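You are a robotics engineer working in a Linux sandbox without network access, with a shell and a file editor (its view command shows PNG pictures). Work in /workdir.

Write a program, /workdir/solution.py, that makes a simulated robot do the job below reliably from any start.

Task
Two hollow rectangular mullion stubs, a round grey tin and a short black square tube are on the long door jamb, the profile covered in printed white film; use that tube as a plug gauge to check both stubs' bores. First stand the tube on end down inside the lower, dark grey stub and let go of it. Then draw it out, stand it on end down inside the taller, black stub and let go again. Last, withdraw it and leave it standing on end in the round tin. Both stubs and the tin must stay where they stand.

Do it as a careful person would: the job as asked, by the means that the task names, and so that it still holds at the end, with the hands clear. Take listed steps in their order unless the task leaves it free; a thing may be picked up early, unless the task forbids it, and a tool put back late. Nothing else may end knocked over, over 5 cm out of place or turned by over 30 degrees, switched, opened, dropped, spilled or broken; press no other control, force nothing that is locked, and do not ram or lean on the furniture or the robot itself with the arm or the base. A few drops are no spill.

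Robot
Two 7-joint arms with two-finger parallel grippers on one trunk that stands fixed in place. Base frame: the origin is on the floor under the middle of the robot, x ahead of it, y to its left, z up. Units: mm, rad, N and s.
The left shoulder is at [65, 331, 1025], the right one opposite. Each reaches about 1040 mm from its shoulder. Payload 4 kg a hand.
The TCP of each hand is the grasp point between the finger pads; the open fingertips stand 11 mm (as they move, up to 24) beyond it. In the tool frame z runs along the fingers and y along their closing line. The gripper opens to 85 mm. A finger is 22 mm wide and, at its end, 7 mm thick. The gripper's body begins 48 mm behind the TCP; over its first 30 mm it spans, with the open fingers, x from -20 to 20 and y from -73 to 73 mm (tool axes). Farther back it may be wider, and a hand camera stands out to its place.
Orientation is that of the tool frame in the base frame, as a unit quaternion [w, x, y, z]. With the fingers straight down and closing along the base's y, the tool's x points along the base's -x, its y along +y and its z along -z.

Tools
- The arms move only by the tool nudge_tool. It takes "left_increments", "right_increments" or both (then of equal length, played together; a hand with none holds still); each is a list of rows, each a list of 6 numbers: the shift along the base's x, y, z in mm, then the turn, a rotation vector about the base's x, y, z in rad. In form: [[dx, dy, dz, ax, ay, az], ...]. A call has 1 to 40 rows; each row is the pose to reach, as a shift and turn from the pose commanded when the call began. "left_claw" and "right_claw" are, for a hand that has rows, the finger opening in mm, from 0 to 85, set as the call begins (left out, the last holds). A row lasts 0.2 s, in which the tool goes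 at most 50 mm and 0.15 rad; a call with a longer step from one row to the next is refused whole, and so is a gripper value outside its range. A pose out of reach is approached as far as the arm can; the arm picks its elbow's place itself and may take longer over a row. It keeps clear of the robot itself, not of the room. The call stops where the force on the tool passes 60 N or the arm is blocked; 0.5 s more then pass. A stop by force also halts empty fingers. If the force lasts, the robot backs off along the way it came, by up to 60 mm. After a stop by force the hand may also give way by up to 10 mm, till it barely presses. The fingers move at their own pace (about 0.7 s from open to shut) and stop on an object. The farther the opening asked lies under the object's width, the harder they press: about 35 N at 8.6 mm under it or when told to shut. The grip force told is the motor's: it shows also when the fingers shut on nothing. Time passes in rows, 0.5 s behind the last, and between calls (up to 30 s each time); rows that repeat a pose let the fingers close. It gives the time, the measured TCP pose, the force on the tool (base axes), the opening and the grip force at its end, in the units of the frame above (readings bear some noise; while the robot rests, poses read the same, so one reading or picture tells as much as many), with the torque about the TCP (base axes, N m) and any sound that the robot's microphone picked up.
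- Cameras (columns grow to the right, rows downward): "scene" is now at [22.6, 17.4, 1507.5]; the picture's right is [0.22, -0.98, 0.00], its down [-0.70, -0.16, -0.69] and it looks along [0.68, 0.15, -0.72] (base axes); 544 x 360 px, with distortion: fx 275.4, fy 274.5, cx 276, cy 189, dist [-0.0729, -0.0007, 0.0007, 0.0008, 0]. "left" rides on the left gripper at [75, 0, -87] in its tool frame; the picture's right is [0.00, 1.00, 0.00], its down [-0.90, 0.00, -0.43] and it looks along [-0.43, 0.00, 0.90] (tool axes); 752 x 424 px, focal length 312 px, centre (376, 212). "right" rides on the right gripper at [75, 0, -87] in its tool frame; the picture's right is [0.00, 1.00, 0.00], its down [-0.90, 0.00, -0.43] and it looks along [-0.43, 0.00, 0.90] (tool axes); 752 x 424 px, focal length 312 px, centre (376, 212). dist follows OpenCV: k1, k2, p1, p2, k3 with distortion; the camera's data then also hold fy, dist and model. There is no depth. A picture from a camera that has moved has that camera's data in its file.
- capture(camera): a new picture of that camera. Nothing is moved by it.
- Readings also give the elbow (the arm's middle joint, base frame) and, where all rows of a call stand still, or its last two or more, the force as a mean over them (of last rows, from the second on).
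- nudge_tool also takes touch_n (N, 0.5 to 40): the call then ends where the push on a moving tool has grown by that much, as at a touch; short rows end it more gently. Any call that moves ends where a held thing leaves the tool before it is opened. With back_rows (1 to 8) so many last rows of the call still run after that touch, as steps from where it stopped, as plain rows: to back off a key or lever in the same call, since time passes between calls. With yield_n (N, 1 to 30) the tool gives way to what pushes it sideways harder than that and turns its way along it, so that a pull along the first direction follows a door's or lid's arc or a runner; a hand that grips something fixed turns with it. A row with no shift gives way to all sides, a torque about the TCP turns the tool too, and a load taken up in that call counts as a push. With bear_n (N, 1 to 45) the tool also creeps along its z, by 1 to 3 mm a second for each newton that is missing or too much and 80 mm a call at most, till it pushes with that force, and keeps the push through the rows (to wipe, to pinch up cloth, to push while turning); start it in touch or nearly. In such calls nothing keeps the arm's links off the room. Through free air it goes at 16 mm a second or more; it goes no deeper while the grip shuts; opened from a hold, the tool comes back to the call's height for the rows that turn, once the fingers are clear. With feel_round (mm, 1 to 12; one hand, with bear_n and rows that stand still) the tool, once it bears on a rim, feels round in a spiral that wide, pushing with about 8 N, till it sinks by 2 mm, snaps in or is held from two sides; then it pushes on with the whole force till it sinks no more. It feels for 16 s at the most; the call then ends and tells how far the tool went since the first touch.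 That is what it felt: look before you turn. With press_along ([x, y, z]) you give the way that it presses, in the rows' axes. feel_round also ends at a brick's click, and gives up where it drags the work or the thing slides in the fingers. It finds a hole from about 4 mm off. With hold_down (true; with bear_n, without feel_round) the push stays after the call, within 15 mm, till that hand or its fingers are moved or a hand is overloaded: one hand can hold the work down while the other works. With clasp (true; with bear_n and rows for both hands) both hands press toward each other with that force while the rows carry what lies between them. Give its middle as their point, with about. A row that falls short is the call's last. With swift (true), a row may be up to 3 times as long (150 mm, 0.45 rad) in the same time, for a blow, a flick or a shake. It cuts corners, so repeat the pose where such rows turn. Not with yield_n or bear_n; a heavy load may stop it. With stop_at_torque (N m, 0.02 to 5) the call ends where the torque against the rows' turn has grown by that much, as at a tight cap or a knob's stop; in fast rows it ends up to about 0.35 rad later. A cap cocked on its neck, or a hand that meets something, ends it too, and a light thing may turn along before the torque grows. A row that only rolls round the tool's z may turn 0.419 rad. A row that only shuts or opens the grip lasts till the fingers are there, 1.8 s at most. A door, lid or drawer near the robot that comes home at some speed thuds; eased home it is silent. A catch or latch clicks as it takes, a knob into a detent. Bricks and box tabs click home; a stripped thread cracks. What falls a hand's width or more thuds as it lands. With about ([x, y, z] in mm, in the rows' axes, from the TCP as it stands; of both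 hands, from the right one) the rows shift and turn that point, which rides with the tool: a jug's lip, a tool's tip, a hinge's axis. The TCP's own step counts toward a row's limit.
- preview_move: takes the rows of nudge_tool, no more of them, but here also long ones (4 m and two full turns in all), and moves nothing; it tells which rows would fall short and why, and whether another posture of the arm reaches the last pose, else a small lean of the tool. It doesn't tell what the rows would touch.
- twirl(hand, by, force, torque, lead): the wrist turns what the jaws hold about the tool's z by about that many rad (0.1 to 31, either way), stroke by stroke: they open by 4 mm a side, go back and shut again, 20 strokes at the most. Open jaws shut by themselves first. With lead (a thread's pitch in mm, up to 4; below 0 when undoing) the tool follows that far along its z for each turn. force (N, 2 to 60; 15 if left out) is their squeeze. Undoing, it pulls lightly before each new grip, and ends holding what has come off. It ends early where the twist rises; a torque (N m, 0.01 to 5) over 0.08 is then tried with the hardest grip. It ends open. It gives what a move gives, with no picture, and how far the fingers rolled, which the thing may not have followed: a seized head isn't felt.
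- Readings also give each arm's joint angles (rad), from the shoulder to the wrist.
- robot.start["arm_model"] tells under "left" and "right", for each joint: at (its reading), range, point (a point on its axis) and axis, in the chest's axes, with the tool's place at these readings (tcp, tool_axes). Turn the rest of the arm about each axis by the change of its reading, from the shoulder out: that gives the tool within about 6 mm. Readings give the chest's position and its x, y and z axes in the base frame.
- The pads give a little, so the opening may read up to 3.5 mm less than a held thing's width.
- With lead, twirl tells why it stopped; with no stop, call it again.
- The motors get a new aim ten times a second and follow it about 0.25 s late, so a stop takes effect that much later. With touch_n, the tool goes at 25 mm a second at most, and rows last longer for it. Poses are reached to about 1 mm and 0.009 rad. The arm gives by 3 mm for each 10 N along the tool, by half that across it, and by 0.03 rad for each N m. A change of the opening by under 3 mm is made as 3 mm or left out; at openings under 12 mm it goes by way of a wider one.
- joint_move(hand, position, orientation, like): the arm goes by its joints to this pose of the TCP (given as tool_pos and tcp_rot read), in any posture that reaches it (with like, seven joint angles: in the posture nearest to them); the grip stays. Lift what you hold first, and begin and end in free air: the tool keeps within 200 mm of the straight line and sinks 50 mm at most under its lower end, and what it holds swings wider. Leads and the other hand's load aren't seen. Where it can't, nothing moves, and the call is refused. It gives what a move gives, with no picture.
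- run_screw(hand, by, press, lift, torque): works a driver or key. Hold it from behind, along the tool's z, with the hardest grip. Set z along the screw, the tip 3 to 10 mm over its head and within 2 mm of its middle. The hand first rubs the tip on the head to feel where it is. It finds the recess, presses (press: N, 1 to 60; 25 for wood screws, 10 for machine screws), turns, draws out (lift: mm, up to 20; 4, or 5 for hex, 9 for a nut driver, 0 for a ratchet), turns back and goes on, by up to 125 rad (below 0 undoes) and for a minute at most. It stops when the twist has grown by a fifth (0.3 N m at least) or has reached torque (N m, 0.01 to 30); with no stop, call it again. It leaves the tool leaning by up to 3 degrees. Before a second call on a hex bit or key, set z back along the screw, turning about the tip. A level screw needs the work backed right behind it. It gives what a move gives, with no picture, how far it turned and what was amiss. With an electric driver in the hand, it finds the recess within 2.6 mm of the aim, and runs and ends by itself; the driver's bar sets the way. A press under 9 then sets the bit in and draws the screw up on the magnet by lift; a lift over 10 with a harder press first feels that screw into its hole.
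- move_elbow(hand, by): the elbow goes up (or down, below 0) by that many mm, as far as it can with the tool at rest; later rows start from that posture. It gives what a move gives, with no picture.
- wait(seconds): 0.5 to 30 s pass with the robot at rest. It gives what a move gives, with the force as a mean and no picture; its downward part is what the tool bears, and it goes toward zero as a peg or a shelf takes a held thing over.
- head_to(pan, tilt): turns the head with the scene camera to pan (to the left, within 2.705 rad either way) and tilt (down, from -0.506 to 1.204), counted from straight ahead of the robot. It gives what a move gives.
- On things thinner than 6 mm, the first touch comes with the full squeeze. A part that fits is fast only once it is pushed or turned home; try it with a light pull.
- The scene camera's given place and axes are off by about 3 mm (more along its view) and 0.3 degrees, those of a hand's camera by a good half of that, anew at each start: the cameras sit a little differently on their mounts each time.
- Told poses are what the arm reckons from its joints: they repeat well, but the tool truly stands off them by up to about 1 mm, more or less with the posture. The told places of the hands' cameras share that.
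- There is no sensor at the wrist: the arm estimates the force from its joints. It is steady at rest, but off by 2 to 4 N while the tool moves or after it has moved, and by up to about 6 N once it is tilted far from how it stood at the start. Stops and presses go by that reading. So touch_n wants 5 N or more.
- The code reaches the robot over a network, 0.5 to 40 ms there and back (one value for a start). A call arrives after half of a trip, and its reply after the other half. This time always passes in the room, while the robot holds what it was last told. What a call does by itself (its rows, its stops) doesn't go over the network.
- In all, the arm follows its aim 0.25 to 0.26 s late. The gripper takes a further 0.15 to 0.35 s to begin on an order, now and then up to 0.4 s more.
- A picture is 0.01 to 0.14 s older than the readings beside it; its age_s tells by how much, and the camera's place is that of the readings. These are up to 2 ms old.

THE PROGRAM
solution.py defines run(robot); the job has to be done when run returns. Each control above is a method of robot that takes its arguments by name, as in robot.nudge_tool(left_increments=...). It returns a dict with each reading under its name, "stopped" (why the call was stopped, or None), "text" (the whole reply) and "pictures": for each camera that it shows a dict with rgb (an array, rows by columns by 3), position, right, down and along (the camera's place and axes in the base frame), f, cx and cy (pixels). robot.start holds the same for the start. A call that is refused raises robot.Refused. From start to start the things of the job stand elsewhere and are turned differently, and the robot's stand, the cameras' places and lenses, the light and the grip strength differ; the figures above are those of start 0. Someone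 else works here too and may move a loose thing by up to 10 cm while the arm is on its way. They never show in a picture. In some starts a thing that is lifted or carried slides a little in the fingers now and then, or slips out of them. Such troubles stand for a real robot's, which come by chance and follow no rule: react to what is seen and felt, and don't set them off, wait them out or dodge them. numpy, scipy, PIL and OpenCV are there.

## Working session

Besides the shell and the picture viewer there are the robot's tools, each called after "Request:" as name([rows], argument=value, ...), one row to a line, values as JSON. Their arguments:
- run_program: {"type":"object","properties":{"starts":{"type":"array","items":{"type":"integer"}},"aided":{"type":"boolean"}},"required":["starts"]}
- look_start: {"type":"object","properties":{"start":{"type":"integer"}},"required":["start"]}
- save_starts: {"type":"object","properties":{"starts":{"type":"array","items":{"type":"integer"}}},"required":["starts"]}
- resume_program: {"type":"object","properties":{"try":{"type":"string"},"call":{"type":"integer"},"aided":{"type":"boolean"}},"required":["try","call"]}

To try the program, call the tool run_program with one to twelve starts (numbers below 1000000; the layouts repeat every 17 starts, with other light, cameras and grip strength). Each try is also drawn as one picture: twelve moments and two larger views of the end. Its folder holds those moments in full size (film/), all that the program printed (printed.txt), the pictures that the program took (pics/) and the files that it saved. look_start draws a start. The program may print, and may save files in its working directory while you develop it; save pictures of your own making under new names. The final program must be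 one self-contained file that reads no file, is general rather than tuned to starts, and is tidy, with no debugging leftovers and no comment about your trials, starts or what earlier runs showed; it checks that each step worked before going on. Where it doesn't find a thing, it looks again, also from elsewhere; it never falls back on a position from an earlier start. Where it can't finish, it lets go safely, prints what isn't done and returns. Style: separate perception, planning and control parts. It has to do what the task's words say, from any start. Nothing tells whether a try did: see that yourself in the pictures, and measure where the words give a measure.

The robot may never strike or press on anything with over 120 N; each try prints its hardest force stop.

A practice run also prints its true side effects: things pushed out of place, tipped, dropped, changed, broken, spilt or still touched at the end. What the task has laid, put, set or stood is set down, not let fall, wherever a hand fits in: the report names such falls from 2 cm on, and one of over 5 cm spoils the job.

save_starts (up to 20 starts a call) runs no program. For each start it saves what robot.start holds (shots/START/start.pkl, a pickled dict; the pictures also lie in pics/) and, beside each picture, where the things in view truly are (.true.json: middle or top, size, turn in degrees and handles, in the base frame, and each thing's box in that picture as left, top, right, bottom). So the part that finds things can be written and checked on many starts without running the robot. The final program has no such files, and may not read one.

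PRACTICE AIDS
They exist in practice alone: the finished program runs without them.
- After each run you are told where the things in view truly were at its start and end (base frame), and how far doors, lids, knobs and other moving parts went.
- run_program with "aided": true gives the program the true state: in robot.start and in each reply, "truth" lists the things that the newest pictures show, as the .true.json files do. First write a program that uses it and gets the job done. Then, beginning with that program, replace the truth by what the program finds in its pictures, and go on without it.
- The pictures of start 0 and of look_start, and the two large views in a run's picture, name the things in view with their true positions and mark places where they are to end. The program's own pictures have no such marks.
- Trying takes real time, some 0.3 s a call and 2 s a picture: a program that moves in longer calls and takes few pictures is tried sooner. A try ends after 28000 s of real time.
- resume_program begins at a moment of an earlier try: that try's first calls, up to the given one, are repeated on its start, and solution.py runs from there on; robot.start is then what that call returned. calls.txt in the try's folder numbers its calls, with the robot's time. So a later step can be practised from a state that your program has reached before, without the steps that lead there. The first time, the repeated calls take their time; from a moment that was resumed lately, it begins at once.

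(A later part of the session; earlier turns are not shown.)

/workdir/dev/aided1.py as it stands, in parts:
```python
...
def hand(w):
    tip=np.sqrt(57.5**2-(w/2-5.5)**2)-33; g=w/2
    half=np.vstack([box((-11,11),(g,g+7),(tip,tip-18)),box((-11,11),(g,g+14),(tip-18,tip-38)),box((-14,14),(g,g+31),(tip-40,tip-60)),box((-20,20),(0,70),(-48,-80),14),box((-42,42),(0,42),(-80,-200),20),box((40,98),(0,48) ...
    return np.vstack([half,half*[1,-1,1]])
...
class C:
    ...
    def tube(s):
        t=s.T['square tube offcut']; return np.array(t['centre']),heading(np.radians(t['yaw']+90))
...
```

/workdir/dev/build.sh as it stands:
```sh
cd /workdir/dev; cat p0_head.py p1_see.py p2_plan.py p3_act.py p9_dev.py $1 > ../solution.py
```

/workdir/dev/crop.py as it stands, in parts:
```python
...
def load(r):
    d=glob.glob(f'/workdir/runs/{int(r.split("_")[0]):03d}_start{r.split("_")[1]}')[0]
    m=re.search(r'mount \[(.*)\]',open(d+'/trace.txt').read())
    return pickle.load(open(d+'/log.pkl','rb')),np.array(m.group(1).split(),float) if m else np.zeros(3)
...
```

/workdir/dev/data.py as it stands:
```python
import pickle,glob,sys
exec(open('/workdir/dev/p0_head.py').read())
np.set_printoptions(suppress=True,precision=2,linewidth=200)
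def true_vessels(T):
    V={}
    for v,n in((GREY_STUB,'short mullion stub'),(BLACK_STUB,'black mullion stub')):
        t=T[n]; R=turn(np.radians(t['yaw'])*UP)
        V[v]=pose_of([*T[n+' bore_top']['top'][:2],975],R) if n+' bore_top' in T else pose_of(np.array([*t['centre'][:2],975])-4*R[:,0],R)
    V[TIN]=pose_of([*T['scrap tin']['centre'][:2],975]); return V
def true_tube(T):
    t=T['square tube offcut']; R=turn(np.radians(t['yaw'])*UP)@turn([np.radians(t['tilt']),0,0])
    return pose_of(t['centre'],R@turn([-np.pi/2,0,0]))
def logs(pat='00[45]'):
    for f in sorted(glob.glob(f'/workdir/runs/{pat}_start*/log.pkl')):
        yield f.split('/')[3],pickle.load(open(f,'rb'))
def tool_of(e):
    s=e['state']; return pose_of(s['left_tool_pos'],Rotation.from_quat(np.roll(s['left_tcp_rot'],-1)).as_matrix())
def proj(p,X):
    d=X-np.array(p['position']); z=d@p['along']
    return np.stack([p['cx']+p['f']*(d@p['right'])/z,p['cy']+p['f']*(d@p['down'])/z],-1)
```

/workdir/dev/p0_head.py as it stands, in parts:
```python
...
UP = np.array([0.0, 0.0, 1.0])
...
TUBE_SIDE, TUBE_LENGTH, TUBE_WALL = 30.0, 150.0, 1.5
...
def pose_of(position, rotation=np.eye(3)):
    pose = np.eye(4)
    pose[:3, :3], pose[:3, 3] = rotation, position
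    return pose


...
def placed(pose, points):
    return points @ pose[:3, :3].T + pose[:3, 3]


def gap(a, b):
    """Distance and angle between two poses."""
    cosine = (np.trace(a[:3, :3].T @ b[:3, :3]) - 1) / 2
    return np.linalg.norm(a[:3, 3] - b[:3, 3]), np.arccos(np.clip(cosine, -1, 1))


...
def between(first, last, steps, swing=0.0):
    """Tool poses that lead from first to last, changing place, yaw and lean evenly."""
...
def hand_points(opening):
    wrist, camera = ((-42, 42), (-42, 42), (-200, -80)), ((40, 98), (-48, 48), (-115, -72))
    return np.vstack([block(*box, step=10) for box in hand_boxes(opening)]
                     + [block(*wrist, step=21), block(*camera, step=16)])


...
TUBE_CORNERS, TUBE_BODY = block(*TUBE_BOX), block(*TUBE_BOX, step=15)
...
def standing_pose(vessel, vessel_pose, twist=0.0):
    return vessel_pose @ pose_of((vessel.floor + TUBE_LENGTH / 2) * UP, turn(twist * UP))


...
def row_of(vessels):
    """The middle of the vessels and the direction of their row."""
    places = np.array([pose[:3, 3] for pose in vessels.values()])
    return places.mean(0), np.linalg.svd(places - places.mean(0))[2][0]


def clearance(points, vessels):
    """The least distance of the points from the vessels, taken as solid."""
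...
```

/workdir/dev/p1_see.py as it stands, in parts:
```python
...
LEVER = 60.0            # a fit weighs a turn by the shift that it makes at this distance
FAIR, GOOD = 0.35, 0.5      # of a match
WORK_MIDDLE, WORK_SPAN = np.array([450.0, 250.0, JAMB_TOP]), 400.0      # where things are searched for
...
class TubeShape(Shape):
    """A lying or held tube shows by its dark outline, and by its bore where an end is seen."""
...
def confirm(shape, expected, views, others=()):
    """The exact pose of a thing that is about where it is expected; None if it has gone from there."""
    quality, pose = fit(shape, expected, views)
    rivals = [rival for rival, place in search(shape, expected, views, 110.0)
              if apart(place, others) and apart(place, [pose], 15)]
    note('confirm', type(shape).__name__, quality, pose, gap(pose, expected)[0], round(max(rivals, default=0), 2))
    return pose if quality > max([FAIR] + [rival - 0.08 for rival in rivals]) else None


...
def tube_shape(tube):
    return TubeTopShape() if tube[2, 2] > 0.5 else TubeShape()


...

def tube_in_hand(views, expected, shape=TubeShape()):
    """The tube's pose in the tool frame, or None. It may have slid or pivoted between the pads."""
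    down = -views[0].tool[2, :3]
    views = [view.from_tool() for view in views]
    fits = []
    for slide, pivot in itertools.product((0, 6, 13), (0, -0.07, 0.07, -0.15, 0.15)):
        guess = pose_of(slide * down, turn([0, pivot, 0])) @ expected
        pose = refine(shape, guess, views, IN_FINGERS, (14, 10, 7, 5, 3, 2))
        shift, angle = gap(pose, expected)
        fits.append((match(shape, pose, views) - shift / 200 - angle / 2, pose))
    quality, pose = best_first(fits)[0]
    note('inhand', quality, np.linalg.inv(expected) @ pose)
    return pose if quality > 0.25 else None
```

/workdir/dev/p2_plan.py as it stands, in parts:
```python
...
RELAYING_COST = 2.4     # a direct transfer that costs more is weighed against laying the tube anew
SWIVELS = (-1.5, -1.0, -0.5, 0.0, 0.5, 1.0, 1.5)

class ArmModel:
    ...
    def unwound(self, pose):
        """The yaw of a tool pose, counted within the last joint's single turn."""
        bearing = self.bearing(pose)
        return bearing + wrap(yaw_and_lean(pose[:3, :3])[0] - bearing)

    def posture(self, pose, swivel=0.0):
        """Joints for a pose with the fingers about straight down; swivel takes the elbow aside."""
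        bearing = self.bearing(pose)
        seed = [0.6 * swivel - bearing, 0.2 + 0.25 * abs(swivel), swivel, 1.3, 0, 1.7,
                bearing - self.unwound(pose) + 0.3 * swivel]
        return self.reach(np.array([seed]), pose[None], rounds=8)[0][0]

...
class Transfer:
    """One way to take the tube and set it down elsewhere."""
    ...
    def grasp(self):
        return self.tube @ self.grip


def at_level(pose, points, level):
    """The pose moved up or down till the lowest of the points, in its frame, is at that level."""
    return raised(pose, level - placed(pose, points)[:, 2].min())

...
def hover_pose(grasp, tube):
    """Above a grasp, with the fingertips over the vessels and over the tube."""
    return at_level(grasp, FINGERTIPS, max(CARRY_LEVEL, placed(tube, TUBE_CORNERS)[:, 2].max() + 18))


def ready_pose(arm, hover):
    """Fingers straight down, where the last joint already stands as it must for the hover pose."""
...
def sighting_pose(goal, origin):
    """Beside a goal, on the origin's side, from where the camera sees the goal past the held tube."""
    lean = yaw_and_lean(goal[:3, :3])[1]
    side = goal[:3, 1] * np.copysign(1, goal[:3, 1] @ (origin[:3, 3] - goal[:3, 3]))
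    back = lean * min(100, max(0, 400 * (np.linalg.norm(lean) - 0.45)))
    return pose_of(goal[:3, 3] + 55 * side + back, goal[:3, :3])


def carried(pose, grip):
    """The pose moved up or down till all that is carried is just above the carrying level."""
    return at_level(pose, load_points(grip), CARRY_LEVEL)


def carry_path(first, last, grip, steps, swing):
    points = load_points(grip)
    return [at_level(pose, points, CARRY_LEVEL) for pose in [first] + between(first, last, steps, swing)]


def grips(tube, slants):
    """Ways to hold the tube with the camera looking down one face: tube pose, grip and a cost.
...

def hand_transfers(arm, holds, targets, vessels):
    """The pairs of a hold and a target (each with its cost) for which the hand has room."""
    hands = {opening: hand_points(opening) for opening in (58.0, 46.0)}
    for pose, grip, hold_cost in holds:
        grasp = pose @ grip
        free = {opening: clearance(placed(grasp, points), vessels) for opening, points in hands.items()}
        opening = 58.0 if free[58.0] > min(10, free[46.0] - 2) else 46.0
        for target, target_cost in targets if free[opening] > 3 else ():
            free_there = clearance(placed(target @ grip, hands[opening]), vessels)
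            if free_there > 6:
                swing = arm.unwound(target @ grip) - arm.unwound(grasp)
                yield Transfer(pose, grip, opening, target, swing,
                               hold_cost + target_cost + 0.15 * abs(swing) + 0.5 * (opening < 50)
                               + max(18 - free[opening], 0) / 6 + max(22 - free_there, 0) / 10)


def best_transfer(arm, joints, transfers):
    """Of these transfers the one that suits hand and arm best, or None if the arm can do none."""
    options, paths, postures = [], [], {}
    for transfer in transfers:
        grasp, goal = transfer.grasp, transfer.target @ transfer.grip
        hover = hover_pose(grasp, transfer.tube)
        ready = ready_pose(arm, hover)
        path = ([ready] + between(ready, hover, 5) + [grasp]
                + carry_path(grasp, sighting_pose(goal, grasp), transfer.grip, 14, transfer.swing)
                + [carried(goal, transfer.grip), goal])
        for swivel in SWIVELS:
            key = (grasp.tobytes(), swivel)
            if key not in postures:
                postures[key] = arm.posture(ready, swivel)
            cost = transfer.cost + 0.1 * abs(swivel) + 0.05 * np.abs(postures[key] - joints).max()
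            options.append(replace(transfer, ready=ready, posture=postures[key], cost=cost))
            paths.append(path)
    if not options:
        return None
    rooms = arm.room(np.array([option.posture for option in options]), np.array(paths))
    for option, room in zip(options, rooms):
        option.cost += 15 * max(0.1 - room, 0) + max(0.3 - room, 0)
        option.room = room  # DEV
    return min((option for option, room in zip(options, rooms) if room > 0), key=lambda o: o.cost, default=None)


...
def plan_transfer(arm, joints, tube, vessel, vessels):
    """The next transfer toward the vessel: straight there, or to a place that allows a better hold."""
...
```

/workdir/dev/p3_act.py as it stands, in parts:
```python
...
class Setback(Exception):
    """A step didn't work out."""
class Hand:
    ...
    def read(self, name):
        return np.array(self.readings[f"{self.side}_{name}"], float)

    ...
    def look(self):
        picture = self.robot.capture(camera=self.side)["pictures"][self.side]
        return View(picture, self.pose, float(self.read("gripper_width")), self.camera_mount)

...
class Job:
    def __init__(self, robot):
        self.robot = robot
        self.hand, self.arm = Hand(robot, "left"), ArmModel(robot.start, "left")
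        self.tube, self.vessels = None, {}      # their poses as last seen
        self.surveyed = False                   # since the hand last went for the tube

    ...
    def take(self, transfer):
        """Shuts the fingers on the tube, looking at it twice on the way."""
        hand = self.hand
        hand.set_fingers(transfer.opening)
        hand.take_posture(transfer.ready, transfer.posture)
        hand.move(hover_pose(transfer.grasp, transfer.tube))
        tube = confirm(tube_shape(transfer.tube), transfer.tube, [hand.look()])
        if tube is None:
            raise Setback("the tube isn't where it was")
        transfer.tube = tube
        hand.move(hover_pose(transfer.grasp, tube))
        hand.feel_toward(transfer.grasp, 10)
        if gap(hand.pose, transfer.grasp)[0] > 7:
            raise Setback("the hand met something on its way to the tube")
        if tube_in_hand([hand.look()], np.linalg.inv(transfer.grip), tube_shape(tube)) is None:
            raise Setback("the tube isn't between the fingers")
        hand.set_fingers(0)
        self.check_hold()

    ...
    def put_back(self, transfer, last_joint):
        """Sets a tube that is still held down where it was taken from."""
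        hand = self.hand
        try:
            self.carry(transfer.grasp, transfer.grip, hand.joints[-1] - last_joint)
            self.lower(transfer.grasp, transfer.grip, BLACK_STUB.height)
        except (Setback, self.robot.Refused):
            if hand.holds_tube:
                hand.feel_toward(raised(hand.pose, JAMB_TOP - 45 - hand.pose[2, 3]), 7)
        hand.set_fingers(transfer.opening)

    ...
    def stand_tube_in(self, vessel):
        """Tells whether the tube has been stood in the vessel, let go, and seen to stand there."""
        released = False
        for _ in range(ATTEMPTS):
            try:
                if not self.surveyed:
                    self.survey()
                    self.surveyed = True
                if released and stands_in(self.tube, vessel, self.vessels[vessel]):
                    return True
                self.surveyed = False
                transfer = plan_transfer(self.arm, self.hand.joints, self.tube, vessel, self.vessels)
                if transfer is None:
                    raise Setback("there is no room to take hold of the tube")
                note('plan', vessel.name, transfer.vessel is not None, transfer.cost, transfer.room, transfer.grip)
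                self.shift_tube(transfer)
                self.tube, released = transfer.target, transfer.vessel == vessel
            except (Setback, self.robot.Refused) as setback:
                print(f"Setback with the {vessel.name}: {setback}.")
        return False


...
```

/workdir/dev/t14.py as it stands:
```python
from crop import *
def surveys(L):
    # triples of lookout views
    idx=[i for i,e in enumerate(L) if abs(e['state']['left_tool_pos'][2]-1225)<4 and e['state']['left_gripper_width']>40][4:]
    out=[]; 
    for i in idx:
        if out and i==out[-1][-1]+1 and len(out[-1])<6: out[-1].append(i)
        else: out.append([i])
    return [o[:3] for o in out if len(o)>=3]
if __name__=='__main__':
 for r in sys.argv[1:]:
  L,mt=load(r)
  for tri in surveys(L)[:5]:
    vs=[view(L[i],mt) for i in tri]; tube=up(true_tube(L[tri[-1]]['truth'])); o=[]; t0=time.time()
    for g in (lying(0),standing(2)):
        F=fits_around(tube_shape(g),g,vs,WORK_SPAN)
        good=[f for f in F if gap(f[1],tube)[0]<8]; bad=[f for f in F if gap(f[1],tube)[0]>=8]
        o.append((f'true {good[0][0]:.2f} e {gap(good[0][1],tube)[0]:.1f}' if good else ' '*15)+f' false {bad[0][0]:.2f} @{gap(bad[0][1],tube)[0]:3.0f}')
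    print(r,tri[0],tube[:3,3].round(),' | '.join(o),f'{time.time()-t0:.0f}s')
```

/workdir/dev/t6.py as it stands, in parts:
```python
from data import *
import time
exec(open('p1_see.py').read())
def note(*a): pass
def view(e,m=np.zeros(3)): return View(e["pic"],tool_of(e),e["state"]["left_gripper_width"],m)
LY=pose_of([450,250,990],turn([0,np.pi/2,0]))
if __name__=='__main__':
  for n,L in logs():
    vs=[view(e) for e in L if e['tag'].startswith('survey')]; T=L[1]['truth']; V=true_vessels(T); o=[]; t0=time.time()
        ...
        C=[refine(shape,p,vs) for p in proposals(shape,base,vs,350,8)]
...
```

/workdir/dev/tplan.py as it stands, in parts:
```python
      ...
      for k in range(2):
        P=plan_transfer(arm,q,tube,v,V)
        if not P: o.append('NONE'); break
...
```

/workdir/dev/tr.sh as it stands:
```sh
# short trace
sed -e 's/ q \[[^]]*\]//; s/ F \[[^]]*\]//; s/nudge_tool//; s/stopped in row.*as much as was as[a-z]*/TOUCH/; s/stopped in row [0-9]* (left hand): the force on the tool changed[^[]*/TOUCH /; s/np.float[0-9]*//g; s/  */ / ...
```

View /workdir/tmp/s.png

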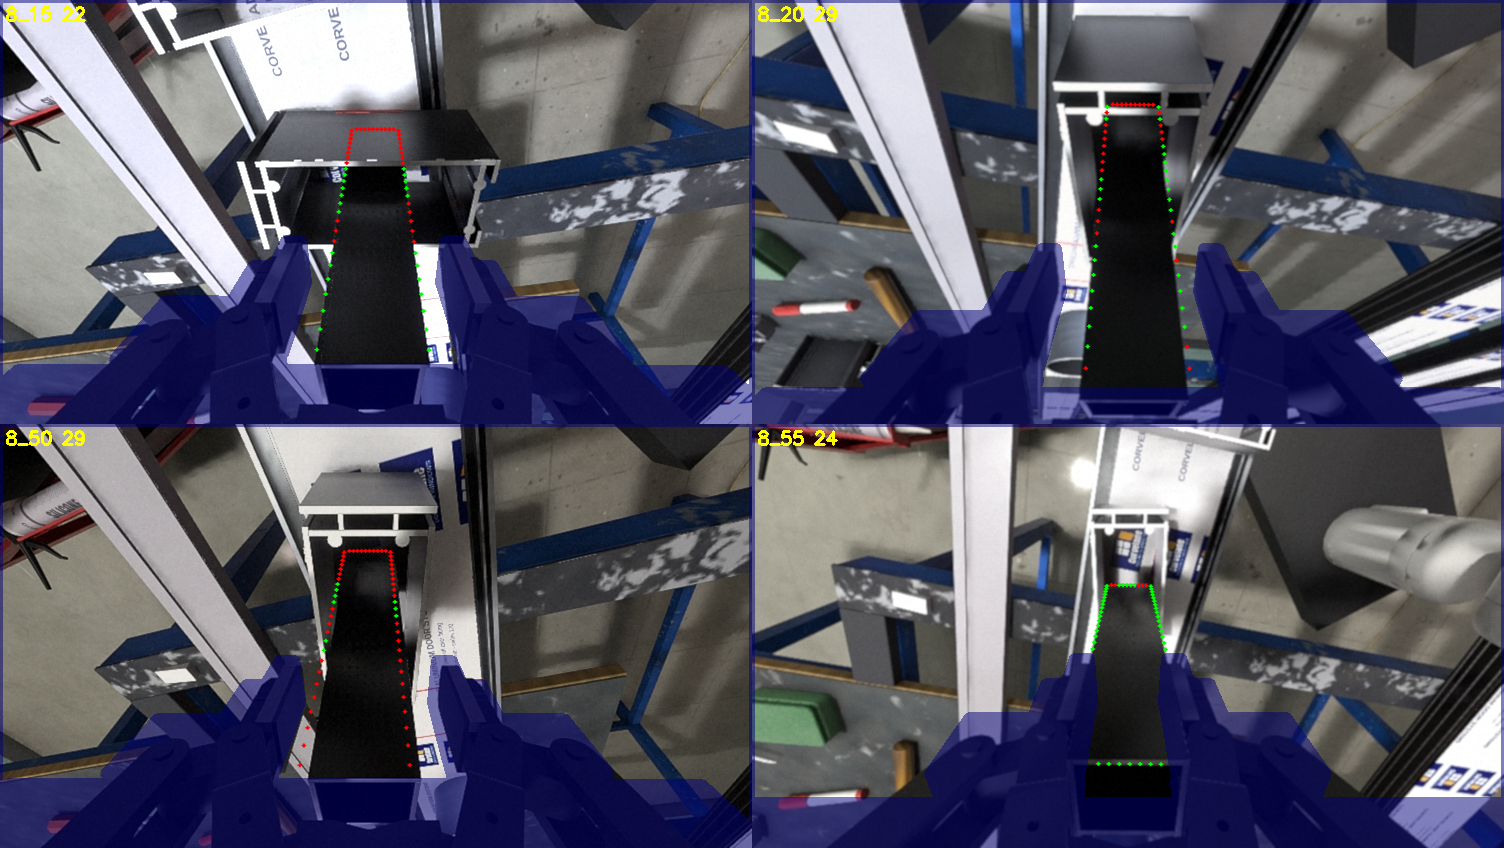

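```bash
cd /workdir/dev; cat > t19.py <<'E'
from t14 import *
import t6
N=[]
t6.note=lambda *a: N.append(a)
for r in ('7_9','7_15','7_20','7_31','8_15','8_20','8_41','8_46','8_50','8_55'):
  L,mt=load(r)
  for e in L:
    if e['state']['left_tool_pos'][2]<1020:
        v=view(e,mt); tube=true_tube(e['truth']); o=[]
        for sh in (0,12,25,-25,50,-50):
            N.clear(); p=confirm(TubeShape(),tube@pose_of([0,0,sh]),[v]); n=N[0]; o.append(f'{sh}: {n[2]:.2f}/{n[5]:.2f} '+('--' if p is None else f'e{gap(p,tube)[0]:.0f}'))
        print(r,e['tag'],' | '.join(o))
E
python3 t19.py
```

```text
7_9 p8 0: 0.66/0.48 e2 | 12: 0.42/0.36 e12 | 25: 0.50/0.66 -- | -25: 0.28/0.66 -- | 50: 0.49/0.66 -- | -50: 0.23/0.66 --
7_15 p8 0: 0.54/0.70 -- | 12: 0.45/0.69 -- | 25: 0.50/0.70 -- | -25: 0.42/0.70 -- | 50: 0.53/0.70 -- | -50: 0.24/0.70 --
7_20 p8 0: 0.64/0.63 e1 | 12: 0.63/0.45 e12 | 25: 0.63/0.65 e25 | -25: 0.35/0.65 -- | 50: 0.48/0.65 -- | -50: 0.27/0.65 --
7_20 p15 0: 0.54/0.33 e5 | 12: 0.36/0.45 -- | 25: 0.29/0.54 -- | -25: 0.45/0.54 -- | 50: 0.20/0.54 -- | -50: 0.42/0.54 --
7_31 p8 0: 0.64/0.31 e1 | 12: 0.56/0.54 e12 | 25: 0.56/0.63 e25 | -25: 0.30/0.36 -- | 50: 0.38/0.64 -- | -50: 0.27/0.48 --
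7_31 p15 0: 0.58/0.22 e1 | 12: 0.60/0.22 e14 | 25: 0.34/0.58 -- | -25: 0.45/0.60 -- | 50: 0.24/0.60 -- | -50: 0.42/0.60 --
8_15 p8 0: 0.50/0.48 e1 | 12: 0.43/0.70 -- | 25: 0.48/0.48 e26 | -25: 0.41/0.48 e25 | 50: 0.52/0.48 e50 | -50: 0.24/0.48 --
8_20 p8 0: 0.63/0.51 e1 | 12: 0.61/0.51 e12 | 25: 0.61/0.63 e25 | -25: 0.35/0.63 -- | 50: 0.46/0.62 -- | -50: 0.29/0.63 --
8_20 p15 0: 0.44/0.41 e0 | 12: 0.37/0.33 e12 | 25: 0.29/0.54 -- | -25: 0.45/0.53 -- | 50: 0.20/0.54 -- | -50: 0.44/0.54 --
8_41 p8 0: 0.53/0.52 e1 | 12: 0.46/0.38 e12 | 25: 0.45/0.59 -- | -25: 0.51/0.59 -- | 50: 0.25/0.39 -- | -50: 0.50/0.38 e50
8_46 p8 0: 0.62/0.46 e2 | 12: 0.48/0.46 e12 | 25: 0.44/0.62 -- | -25: 0.46/0.62 -- | 50: 0.40/0.61 -- | -50: 0.19/0.62 --
8_50 p8 0: 0.61/0.61 e2 | 12: 0.56/0.31 e12 | 25: 0.62/0.61 e25 | -25: 0.28/0.61 -- | 50: 0.44/0.61 -- | -50: 0.24/0.51 --
8_50 p15 0: 0.57/0.49 e2 | 12: 0.46/0.59 -- | 25: 0.47/0.59 -- | -25: 0.33/0.59 -- | 50: 0.43/0.59 -- | -50: 0.24/0.59 --
8_55 p8 0: 0.70/0.64 e0 | 12: 0.35/0.49 -- | 25: 0.32/0.70 -- | -25: 0.64/0.70 e25 | 50: 0.25/0.70 -- | -50: 0.53/0.70 --
8_55 p15 0: 0.50/0.33 e1 | 12: 0.44/0.54 -- | 25: 0.44/0.54 -- | -25: 0.29/0.33 -- | 50: 0.42/0.54 -- | -50: 0.20/0.54 --
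```

```bash
cd /workdir/dev; python3 - <<'E'
s=open('p1_see.py').read()
def rep(a,b,n=1):
    global s
    assert s.count(a)==n,(s.count(a),a)
    s=s.replace(a,b)
rep('def tube_in_hand(views, expected, shape=TubeShape()):','def tube_in_hand(views, expected):')
rep('    down = -views[0].tool[2, :3]\n','    shape, down = TubeShape(), -views[0].tool[2, :3]\n')
rep('return pose if quality > 0.25 else None','return pose if quality > FAINT else None')
rep('FAIR, GOOD = 0.35, 0.5      # of a match','FAINT, FAIR, GOOD = 0.25, 0.35, 0.5     # of a match')
rep('max([FAIR] + [rival - 0.08 for rival in rivals])','max([FAINT] + [rival - 0.1 for rival in rivals])')
open('p1_see.py','w').write(s)

s=open('p3_act.py').read()
rep('''        if tube_in_hand([hand.look()], np.linalg.inv(transfer.grip), tube_shape(tube)) is None:
            raise Setback("the tube isn't between the fingers")
''','')
rep('looking at it twice on the way','looking at it once more on the way')
rep('plan_transfer(self.arm, self.hand.joints, self.tube, vessel, self.vessels)','self.planner.next_transfer(self.hand.joints, self.tube, vessel, self.vessels)')
rep('''        self.tube, self.vessels = None, {}''','''        self.planner = Planner(self.arm)
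        self.tube, self.vessels = None, {}''')
rep('''        except (Setback, self.robot.Refused):
            if self.hand.holds_tube and last_joint is not None:''','''        except (Setback, self.robot.Refused):
            self.planner.failed_grasps.append(transfer.grasp)
            if self.hand.holds_tube and last_joint is not None:''')
open('p3_act.py','w').write(s)

s=open('p2_plan.py').read()
a=s.index('def hand_transfers(')
s=s[:a]+'''class Planner:
    """Chooses how the tube is held and set down, so that both the hand and the arm have room."""

    def __init__(self, arm):
        self.arm = arm
        self.failed_grasps = []     # grasps like these are chosen less readily

    def hand_transfers(self, holds, targets, vessels):
        """The pairs of a hold and a target (each with its cost) for which the hand has room."""
        hands = {opening: hand_points(opening) for opening in (WIDE, NARROW)}
        for pose, grip, hold_cost in holds:
            grasp = pose @ grip
            failures = sum(shift < 25 and angle < 0.3 for shift, angle in (gap(grasp, g) for g in self.failed_grasps))
            free = {opening: clearance(placed(grasp, points), vessels) for opening, points in hands.items()}
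            opening = WIDE if free[WIDE] > min(10, free[NARROW] - 2) else NARROW
            for target, target_cost in targets if free[opening] > 3 else ():
                free_there = clearance(placed(target @ grip, hands[opening]), vessels)
                if free_there > 6:
                    swing = self.arm.unwound(target @ grip) - self.arm.unwound(grasp)
                    cost = (hold_cost + target_cost + 0.15 * abs(swing) + 0.5 * (opening == NARROW) + 0.3 * failures ** 2
                            + max(18 - free[opening], 0) / 6 + max(22 - free_there, 0) / 10)
                    yield Transfer(pose, grip, opening, target, swing, cost)

    def best_transfer(self, joints, holds, targets, vessels):
        """The transfer that suits hand and arm best, or None if none can be done."""
        options, paths, postures = [], [], {}
        for transfer in self.hand_transfers(holds, targets, vessels):
            grasp, goal = transfer.grasp, transfer.goal
            hover = hover_pose(grasp, transfer.tube)
            ready = ready_pose(self.arm, hover)
            path = ([ready] + between(ready, hover, 5) + [grasp]
                    + carry_path(grasp, sighting_pose(goal, grasp), transfer.grip, 14, transfer.swing)
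                    + [carried(goal, transfer.grip), goal])
            for swivel in SWIVELS:
                key = (grasp.tobytes(), swivel)
                if key not in postures:
                    postures[key] = self.arm.posture(ready, swivel)
                cost = transfer.cost + 0.1 * abs(swivel) + 0.05 * np.abs(postures[key] - joints).max()
                options.append(replace(transfer, ready=ready, posture=postures[key], cost=cost))
                paths.append(path)
        if not options:
            return None
        rooms = self.arm.room(np.array([option.posture for option in options]), np.array(paths))
        for option, room in zip(options, rooms):
            option.cost += 15 * max(0.1 - room, 0) + max(0.3 - room, 0)
            option.room = room  # DEV
        return min((option for option, room in zip(options, rooms) if room > 0), key=lambda o: o.cost, default=None)

    def standing_transfer(self, joints, tube, vessel, vessels):
        """The transfer that stands the tube in the vessel."""
        twists = np.arange(8) * np.pi / 4 if vessel.round else np.arange(4) * np.pi / 2
        # The tube can shift in the fingers along its x only, so that is best laid along the bore.
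        targets = [(standing_pose(vessel, vessels[vessel], twist), 0 if vessel.round else 0.3 * abs(np.sin(twist)))
                   for twist in twists]
        transfer = self.best_transfer(joints, grips(tube, (45, 35, 55, 65)), targets, vessels)
        return transfer and replace(transfer, vessel=vessel)

    def relaying_transfer(self, joints, tube, vessels):
        """The transfer that lays the tube across the jamb, in the widest gap between the vessels."""
        middle, along = row_of(vessels)
        reach = [(pose[:3, 3] - middle) @ along for pose in vessels.values()]
        spots = [[pose_of(middle + share * along + (TUBE_SIDE / 2) * UP,
                          np.column_stack([UP, side * along, np.cross(UP, side * along)])) for side in (1, -1)]
                 for share in np.arange(min(reach), max(reach), 4)]
        spot = max(spots, key=lambda poses: clearance(placed(poses[0], TUBE_BODY), vessels))
        return self.best_transfer(joints, grips(tube, (90, 75)), [(pose, 0) for pose in spot], vessels)

    def next_transfer(self, joints, tube, vessel, vessels):
        """The next transfer toward the vessel: straight there, or to a place that allows a better hold."""
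        direct = self.standing_transfer(joints, tube, vessel, vessels)
        if abs(tube[2, 2]) > 0.5 or direct is not None and direct.cost < RELAYING_COST:
            return direct
        first = self.relaying_transfer(joints, tube, vessels)
        second = first and self.standing_transfer(joints, first.target, vessel, vessels)
        if second and (direct is None or second.cost + RELAYING_COST / 2 < direct.cost):
            return first
        return direct


'''
rep('''        return self.tube @ self.grip
''','''        return self.tube @ self.grip

    @property
    def goal(self):
        return self.target @ self.grip
''')
rep('SWIVELS = (','WIDE, NARROW = 58.0, 46.0   # openings of the fingers round the tube\nSWIVELS = (')
open('p2_plan.py','w').write(s)
s=open('p3_act.py').read()
rep('transfer.target @ transfer.grip','transfer.goal',2)
open('p3_act.py','w').write(s)
E
sed -i 's/P=plan_transfer(arm,q,tube,v,V)/P=Planner(arm).next_transfer(q,tube,v,V)/' tplan.py; sh build.sh; python3 tplan.py | cut -c1-170 | head -4; cat > sm.sh <<'E'
for d in /workdir/runs/$1_start*; do echo "$(basename $d): $(sh /workdir/dev/tr.sh $(basename $d) | grep -E '^(inhand|confirm|mount|plan|tube|vessel grey)' | awk '{ if($1=="inhand") printf "ih %s ", $2; else if($1=="confirm") printf "%s %s/%s ", substr($2,1,5), $3, $NF; else if($1=="mount") printf "%s ", $0; else if($1=="plan") printf "| "; else if($1=="vessel") printf "g%s ", $4; else if($3>0.34) printf "%s %s ", substr($2,1,2), $3 }')" | sed 's/0\././g'; done
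E
```

```text
 0 ST c 1.1 pk  -50 phi 45 al 35 w 58 pl   46 r 0.12 fr 42/27 | ST c 0.2 pk  -44 phi  0 al 42 w 58 pl  -13 r 0.25 fr 53/33 | ST c 0.2 pk  -13 phi  0 al 42 w 58 pl    0 r 
 1 ST c 2.2 pk  101 phi 45 al 50 w 58 pl  136 r 0.18 fr 13/48 | ST c 0.2 pk   46 phi  0 al 42 w 58 pl   80 r 0.25 fr 47/33 | ST c 0.2 pk   80 phi  0 al 42 w 58 pl   90 r 
 2 ST c 0.9 pk  -45 phi 45 al 35 w 58 pl  136 r 0.14 fr 18/43 | ST c 0.1 pk  -44 phi  0 al 42 w 58 pl  -63 r 0.25 fr 47/33 | ST c 0.4 pk -153 phi 12 al 42 w 58 pl -135 r 
 3 RELAY c 0.5 pk   -2 phi 90 al  5 w 58 pl  -45 r 0.12 fr 34/37 | ST c 0.8 pk  -45 phi 45 al 35 w 58 pl  136 r 0.14 fr 52/43 | ST c 0.1 pk -134 phi  0 al 42 w 58 pl -123
```

Request:
run_program(starts=[1020,1021,1022,1023,1024,1025,1026,1027])

```text
start 1020: the program ran to its end; ended at 164 s after 91 calls; force stops 0; side effects: none; picture: runs/009_start1020/film.png
truly, at the start (base frame, mm): square tube offcut middle [443.0, 326.0, 990.0], turned 41.0 degrees; short mullion stub bore top [252.0, 112.0, 975.0], turned -44.0 degrees; black mullion stub bore top [364.0, 230.0, 975.0], turned 167.0 degrees; scrap tin top [546.0, 387.0, 979.0], turned 136.0 degrees; short mullion stub middle [255.0, 109.0, 997.0], turned -44.0 degrees; black mullion stub middle [361.0, 231.0, 1007.0], turned 167.0 degrees; scrap tin middle [546.0, 387.0, 1005.0], turned 136.0 degrees; jamb end channel middle [160.0, 16.0, 959.0], slid to 7.0 (shut 0.0, open 20.0); white wedge middle [594.0, 99.0, 935.0], turned -45.0 degrees; front jamb screw middle [636.0, 495.0, 964.0], turned -45.0 degrees; black head profile middle [260.0, 794.0, 952.0], turned -45.0 degrees
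truly, at the end (base frame, mm): square tube offcut middle [550.0, 388.0, 1054.0], turned -180.0 degrees; short mullion stub bore top [252.0, 112.0, 975.0], turned -44.0 degrees; black mullion stub bore top [364.0, 230.0, 975.0], turned 167.0 degrees; scrap tin top [546.0, 387.0, 979.0], turned 136.0 degrees; black mullion stub middle [361.0, 231.0, 1007.0], turned 167.0 degrees; short mullion stub middle [255.0, 109.0, 997.0], turned -44.0 degrees; jamb end channel middle [160.0, 16.0, 959.0], slid to 7.0 (shut 0.0, open 20.0); scrap tin middle [546.0, 387.0, 1005.0], turned 136.0 degrees; white wedge middle [594.0, 99.0, 935.0], turned -45.0 degrees; driver bit middle [431.0, -243.0, 810.0], turned 49.0 degrees; driver bit middle [439.0, -250.0, 810.0], turned 49.0 degrees; long grey offcut middle [372.0, -336.0, 805.0], turned -35.0 degrees; small bit box middle [435.0, -247.0, 807.0], turned -41.0 degrees; short black offcut middle [464.0, -203.0, 812.0], turned 61.0 degrees; tall white offcut middle [481.0, -253.0, 815.0], turned -26.0 degrees; steel air screwdriver middle [437.0, -410.0, 834.0], turned -27.0 degrees
truly, parts that move: jamb end channel slides from 0 (shut) to 20 (open) mm: 7 at the start, 7 to 7 on the way, 7 at the end; steel air screwdriver trigger slides from 0 (shut) to 6 (open) mm: -0 at the start, -0 to -0 on the way, -0 at the end; steel air screwdriver direction switch slides from 0 (shut) to 12 (open) mm: 0 at the start, 0 to 0 on the way, 0 at the end
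Both bores are checked and the tube stands in the tin.

start 1021: the program ran to its end; ended at 197 s after 103 calls; force stops 0; side effects: none; picture: runs/009_start1021/film.png
truly, at the start (base frame, mm): square tube offcut middle [439.0, 313.0, 990.0], turned -169.0 degrees; short mullion stub bore top [252.0, 112.0, 975.0], turned -44.0 degrees; black mullion stub bore top [337.0, 184.0, 975.0], turned -100.0 degrees; scrap tin top [546.0, 399.0, 979.0], turned 60.0 degrees; black mullion stub middle [336.0, 180.0, 1007.0], turned -100.0 degrees; short mullion stub middle [255.0, 109.0, 997.0], turned -44.0 degrees; scrap tin middle [546.0, 399.0, 1005.0], turned 60.0 degrees; jamb end channel middle [160.0, 16.0, 959.0], slid to 7.0 (shut 0.0, open 20.0); white wedge middle [594.0, 99.0, 935.0], turned -45.0 degrees; front jamb screw middle [636.0, 495.0, 964.0], turned -45.0 degrees
truly, at the end (base frame, mm): square tube offcut middle [548.0, 399.0, 1054.0], turned -90.0 degrees; short mullion stub bore top [252.0, 112.0, 975.0], turned -44.0 degrees; black mullion stub bore top [337.0, 184.0, 975.0], turned -100.0 degrees; scrap tin top [546.0, 399.0, 979.0], turned 60.0 degrees; black mullion stub middle [336.0, 180.0, 1007.0], turned -100.0 degrees; short mullion stub middle [255.0, 109.0, 997.0], turned -44.0 degrees; jamb end channel middle [160.0, 16.0, 959.0], slid to 7.0 (shut 0.0, open 20.0); scrap tin middle [546.0, 399.0, 1005.0], turned 60.0 degrees; white wedge middle [594.0, 99.0, 935.0], turned -45.0 degrees; driver bit middle [431.0, -243.0, 810.0], turned 49.0 degrees; driver bit middle [439.0, -250.0, 810.0], turned 49.0 degrees; long grey offcut middle [372.0, -336.0, 805.0], turned -35.0 degrees; short black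 offcut middle [464.0, -203.0, 812.0], turned 61.0 degrees; small bit box middle [435.0, -247.0, 807.0], turned -41.0 degrees; tall white offcut middle [480.0, -253.0, 815.0], turned -26.0 degrees; steel air screwdriver middle [436.0, -410.0, 834.0], turned -27.0 degrees
truly, parts that move: jamb end channel slides from 0 (shut) to 20 (open) mm: 7 at the start, 7 to 7 on the way, 7 at the end; steel air screwdriver trigger slides from 0 (shut) to 6 (open) mm: -0 at the start, -0 to -0 on the way, -0 at the end; steel air screwdriver direction switch slides from 0 (shut) to 12 (open) mm: 0 at the start, 0 to 0 on the way, 0 at the end
Setback with the grey stub: the tube isn't where it was.
Both bores are checked and the tube stands in the tin.

start 1022: the program ran to its end; ended at 168 s after 91 calls; force stops 0; side effects: none; picture: runs/009_start1022/film.png
truly, at the start (base frame, mm): square tube offcut middle [509.0, 368.0, 990.0], turned 45.0 degrees; short mullion stub bore top [287.0, 147.0, 975.0], turned -44.0 degrees; black mullion stub bore top [357.0, 226.0, 975.0], turned 117.0 degrees; scrap tin top [582.0, 424.0, 979.0], turned -50.0 degrees; short mullion stub middle [290.0, 144.0, 997.0], turned -44.0 degrees; scrap tin middle [582.0, 424.0, 1005.0], turned -50.0 degrees; black mullion stub middle [356.0, 230.0, 1007.0], turned 117.0 degrees; jamb end channel middle [196.0, 51.0, 959.0], slid to 7.0 (shut 0.0, open 20.0); front jamb screw middle [672.0, 531.0, 964.0], turned -45.0 degrees; white wedge middle [629.0, 135.0, 935.0], turned -45.0 degrees; black head profile middle [295.0, 829.0, 952.0], turned -45.0 degrees; short black offcut middle [500.0, -168.0, 812.0], turned 61.0 degrees; door jamb profile middle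 [754.0, 613.0, 952.0], turned -45.0 degrees
truly, at the end (base frame, mm): square tube offcut middle [583.0, 424.0, 1054.0], turned -135.0 degrees; short mullion stub bore top [287.0, 147.0, 975.0], turned -44.0 degrees; black mullion stub bore top [357.0, 226.0, 975.0], turned 117.0 degrees; scrap tin top [582.0, 424.0, 979.0], turned -50.0 degrees; short mullion stub middle [290.0, 144.0, 997.0], turned -44.0 degrees; black mullion stub middle [356.0, 230.0, 1007.0], turned 117.0 degrees; jamb end channel middle [196.0, 51.0, 959.0], slid to 7.0 (shut 0.0, open 20.0); long grey offcut middle [408.0, -300.0, 805.0], turned -35.0 degrees; driver bit middle [466.0, -208.0, 810.0], turned 49.0 degrees; driver bit middle [475.0, -215.0, 810.0], turned 49.0 degrees; long thin white offcut middle [414.0, -349.0, 802.0], turned -30.0 degrees; white wedge middle [629.0, 135.0, 935.0], turned -45.0 degrees; steel air screwdriver middle [472.0, -374.0, 834.0], turned -27.0 degrees; steel air screwdriver trigger middle [496.0, -333.0, 820.0], slid to -0.0 (shut 0.0, open 6.0); small bit box middle [471.0, -211.0, 807.0], turned -41.0 degrees; scrap tin middle [582.0, 424.0, 1005.0], turned -50.0 degrees
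truly, parts that move: jamb end channel slides from 0 (shut) to 20 (open) mm: 7 at the start, 7 to 7 on the way, 7 at the end; steel air screwdriver trigger slides from 0 (shut) to 6 (open) mm: -0 at the start, -0 to -0 on the way, -0 at the end
Both bores are checked and the tube stands in the tin.

start 1023: the program ran to its end; ended at 213 s after 116 calls; force stops 0; side effects: none; picture: runs/009_start1023/film.png
truly, at the start (base frame, mm): square tube offcut middle [544.0, 322.0, 990.0], turned -92.0 degrees; short mullion stub bore top [322.0, 112.0, 975.0], turned -44.0 degrees; black mullion stub bore top [429.0, 207.0, 975.0], turned -123.0 degrees; scrap tin top [651.0, 438.0, 979.0], turned -45.0 degrees; short mullion stub middle [325.0, 109.0, 997.0], turned -44.0 degrees; black mullion stub middle [427.0, 204.0, 1007.0], turned -123.0 degrees; jamb end channel middle [231.0, 16.0, 959.0], slid to 7.0 (shut 0.0, open 20.0); scrap tin middle [651.0, 438.0, 1005.0], turned -45.0 degrees; white wedge middle [665.0, 99.0, 935.0], turned -45.0 degrees; black head profile middle [331.0, 794.0, 952.0], turned -45.0 degrees
truly, at the end (base frame, mm): short mullion stub bore top [322.0, 112.0, 975.0], turned -44.0 degrees; black mullion stub bore top [429.0, 207.0, 975.0], turned -123.0 degrees; scrap tin top [651.0, 438.0, 979.0], turned -45.0 degrees; short mullion stub middle [325.0, 109.0, 997.0], turned -44.0 degrees; black mullion stub middle [427.0, 204.0, 1007.0], turned -123.0 degrees; jamb end channel middle [231.0, 16.0, 959.0], slid to 7.0 (shut 0.0, open 20.0); long grey offcut middle [443.0, -336.0, 805.0], turned -35.0 degrees; driver bit middle [502.0, -243.0, 810.0], turned 49.0 degrees; driver bit middle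 [510.0, -250.0, 810.0], turned 49.0 degrees
truly, parts that move: jamb end channel slides from 0 (shut) to 20 (open) mm: 7 at the start, 7 to 7 on the way, 7 at the end
Both bores are checked and the tube stands in the tin.

start 1024: the program ran to its end; ended at 211 s after 116 calls; force stops 0; side effects: none; picture: runs/009_start1024/film.png
truly, at the start (base frame, mm): square tube offcut middle [471.0, 281.0, 990.0], turned 5.0 degrees; short mullion stub bore top [252.0, 41.0, 975.0], turned -44.0 degrees; black mullion stub bore top [365.0, 129.0, 975.0], turned -123.0 degrees; scrap tin top [553.0, 382.0, 979.0], turned 137.0 degrees; black mullion stub middle [363.0, 125.0, 1007.0], turned -123.0 degrees; short mullion stub middle [255.0, 38.0, 997.0], turned -44.0 degrees; scrap tin middle [553.0, 382.0, 1005.0], turned 137.0 degrees; jamb end channel middle [160.0, -55.0, 959.0], slid to 7.0 (shut 0.0, open 20.0); white wedge middle [594.0, 28.0, 935.0], turned -45.0 degrees; black head profile middle [260.0, 723.0, 952.0], turned -45.0 degrees; front jamb screw middle [636.0, 424.0, 964.0], turned -45.0 degrees; door jamb profile middle [718.0, 506.0, 952.0], turned -45.0 degrees; rear jamb screw middle [742.0, 530.0, 964.0], turned -45.0 degrees
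truly, at the end (base frame, mm): square tube offcut middle [555.0, 382.0, 1054.0], turned 135.0 degrees; short mullion stub bore top [252.0, 41.0, 975.0], turned -44.0 degrees; black mullion stub bore top [365.0, 129.0, 975.0], turned -123.0 degrees; scrap tin top [553.0, 382.0, 979.0], turned 137.0 degrees; black mullion stub middle [363.0, 125.0, 1007.0], turned -123.0 degrees; short mullion stub middle [255.0, 38.0, 997.0], turned -44.0 degrees; jamb end channel middle [160.0, -55.0, 959.0], slid to 7.0 (shut 0.0, open 20.0); scrap tin middle [553.0, 382.0, 1005.0], turned 137.0 degrees; driver bit middle [431.0, -314.0, 810.0], turned 49.0 degrees; short black offcut middle [464.0, -274.0, 812.0], turned 61.0 degrees; driver bit middle [439.0, -321.0, 810.0], turned 49.0 degrees; white wedge middle [594.0, 28.0, 935.0], turned -45.0 degrees; small bit box middle [435.0, -318.0, 807.0], turned -41.0 degrees; tall white offcut middle [480.0, -324.0, 815.0], turned -26.0 degrees; teal tapping block middle [499.0, -264.0, 813.0], turned -25.0 degrees; long grey offcut middle [372.0, -407.0, 805.0], turned -35.0 degrees
truly, parts that move: jamb end channel slides from 0 (shut) to 20 (open) mm: 7 at the start, 7 to 7 on the way, 7 at the end
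Both bores are checked and the tube stands in the tin.

start 1025: the program ran to its end; ended at 179 s after 90 calls; force stops 0; side effects: none; picture: runs/009_start1025/film.png
truly, at the start (base frame, mm): square tube offcut middle [472.0, 274.0, 990.0], turned 20.0 degrees; short mullion stub bore top [287.0, 76.0, 975.0], turned -44.0 degrees; black mullion stub bore top [371.0, 150.0, 975.0], turned 16.0 degrees; scrap tin top [581.0, 377.0, 979.0], turned -124.0 degrees; short mullion stub middle [290.0, 73.0, 997.0], turned -44.0 degrees; black mullion stub middle [375.0, 151.0, 1007.0], turned 16.0 degrees; jamb end channel middle [196.0, -20.0, 959.0], slid to 7.0 (shut 0.0, open 20.0); white wedge middle [629.0, 64.0, 935.0], turned -45.0 degrees; scrap tin middle [581.0, 377.0, 1005.0], turned -124.0 degrees
truly, at the end (base frame, mm): square tube offcut middle [581.0, 377.0, 1054.0], turned 180.0 degrees; short mullion stub bore top [287.0, 76.0, 975.0], turned -44.0 degrees; black mullion stub bore top [371.0, 150.0, 975.0], turned 17.0 degrees; scrap tin top [581.0, 377.0, 979.0], turned -124.0 degrees; black mullion stub middle [375.0, 151.0, 1007.0], turned 17.0 degrees; short mullion stub middle [290.0, 73.0, 997.0], turned -44.0 degrees; jamb end channel middle [196.0, -20.0, 959.0], slid to 7.0 (shut 0.0, open 20.0); scrap tin middle [581.0, 377.0, 1005.0], turned -124.0 degrees; driver bit middle [466.0, -278.0, 810.0], turned 49.0 degrees; driver bit middle [474.0, -286.0, 810.0], turned 49.0 degrees; long grey offcut middle [407.0, -371.0, 805.0], turned -35.0 degrees; short black offcut middle [500.0, -239.0, 812.0], turned 61.0 degrees; small bit box middle [471.0, -282.0, 807.0], turned -41.0 degrees; tall white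 offcut middle [516.0, -289.0, 815.0], turned -26.0 degrees
truly, parts that move: jamb end channel slides from 0 (shut) to 20 (open) mm: 7 at the start, 7 to 7 on the way, 7 at the end
Both bores are checked and the tube stands in the tin.

start 1026: the program ran to its end; ended at 162 s after 91 calls; force stops 0; side effects: none; picture: runs/009_start1026/film.png
truly, at the start (base frame, mm): square tube offcut middle [509.0, 297.0, 990.0], turned 45.0 degrees; short mullion stub bore top [287.0, 76.0, 975.0], turned -44.0 degrees; black mullion stub bore top [386.0, 180.0, 975.0], turned -45.0 degrees; scrap tin top [615.0, 403.0, 979.0], turned -45.0 degrees; short mullion stub middle [290.0, 74.0, 997.0], turned -44.0 degrees; black mullion stub middle [389.0, 177.0, 1007.0], turned -45.0 degrees; scrap tin middle [615.0, 403.0, 1005.0], turned -45.0 degrees; jamb end channel middle [196.0, -20.0, 959.0], slid to 7.0 (shut 0.0, open 20.0); white wedge middle [629.0, 64.0, 935.0], turned -45.0 degrees; front jamb screw middle [672.0, 460.0, 964.0], turned -45.0 degrees; black head profile middle [295.0, 758.0, 952.0], turned -45.0 degrees
truly, at the end (base frame, mm): square tube offcut middle [616.0, 404.0, 1054.0], turned 135.0 degrees; short mullion stub bore top [287.0, 76.0, 975.0], turned -44.0 degrees; black mullion stub bore top [386.0, 180.0, 975.0], turned -45.0 degrees; scrap tin top [615.0, 403.0, 979.0], turned -45.0 degrees; black mullion stub middle [389.0, 177.0, 1007.0], turned -45.0 degrees; short mullion stub middle [290.0, 74.0, 997.0], turned -44.0 degrees; jamb end channel middle [196.0, -20.0, 959.0], slid to 7.0 (shut 0.0, open 20.0); driver bit middle [466.0, -278.0, 810.0], turned 49.0 degrees; driver bit middle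 [475.0, -285.0, 810.0], turned 49.0 degrees; long grey offcut middle [408.0, -371.0, 805.0], turned -35.0 degrees; short black offcut middle [500.0, -239.0, 812.0], turned 61.0 degrees; small bit box middle [471.0, -282.0, 807.0], turned -41.0 degrees; tall white offcut middle [516.0, -288.0, 815.0], turned -26.0 degrees; white wedge middle [629.0, 64.0, 935.0], turned -45.0 degrees
truly, parts that move: jamb end channel slides from 0 (shut) to 20 (open) mm: 7 at the start, 7 to 7 on the way, 7 at the end
Both bores are checked and the tube stands in the tin.

start 1027: the program ran to its end; ended at 162 s after 91 calls; force stops 0; side effects: none; picture: runs/009_start1027/film.png
truly, at the start (base frame, mm): square tube offcut middle [528.0, 304.0, 990.0], turned -93.0 degrees; short mullion stub bore top [322.0, 112.0, 975.0], turned -44.0 degrees; scrap tin top [605.0, 428.0, 979.0], turned 137.0 degrees; short mullion stub middle [325.0, 109.0, 997.0], turned -44.0 degrees; black mullion stub middle [381.0, 187.0, 1007.0], turned -38.0 degrees; jamb end channel middle [231.0, 16.0, 959.0], slid to 7.0 (shut 0.0, open 20.0); scrap tin middle [605.0, 428.0, 1005.0], turned 137.0 degrees; white wedge middle [665.0, 99.0, 935.0], turned -45.0 degrees; black head profile middle [331.0, 794.0, 952.0], turned -45.0 degrees
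truly, at the end (base frame, mm): square tube offcut middle [606.0, 427.0, 1054.0], turned 45.0 degrees; short mullion stub bore top [322.0, 112.0, 975.0], turned -44.0 degrees; black mullion stub bore top [378.0, 190.0, 975.0], turned -38.0 degrees; scrap tin top [605.0, 428.0, 979.0], turned 137.0 degrees; black mullion stub middle [381.0, 187.0, 1007.0], turned -38.0 degrees; short mullion stub middle [325.0, 109.0, 997.0], turned -44.0 degrees; jamb end channel middle [231.0, 16.0, 959.0], slid to 7.0 (shut 0.0, open 20.0); long grey offcut middle [443.0, -336.0, 805.0], turned -35.0 degrees; driver bit middle [502.0, -243.0, 810.0], turned 49.0 degrees; driver bit middle [510.0, -250.0, 810.0], turned 49.0 degrees
truly, parts that move: jamb end channel slides from 0 (shut) to 20 (open) mm: 7 at the start, 7 to 7 on the way, 7 at the end
Both bores are checked and the tube stands in the tin.
```

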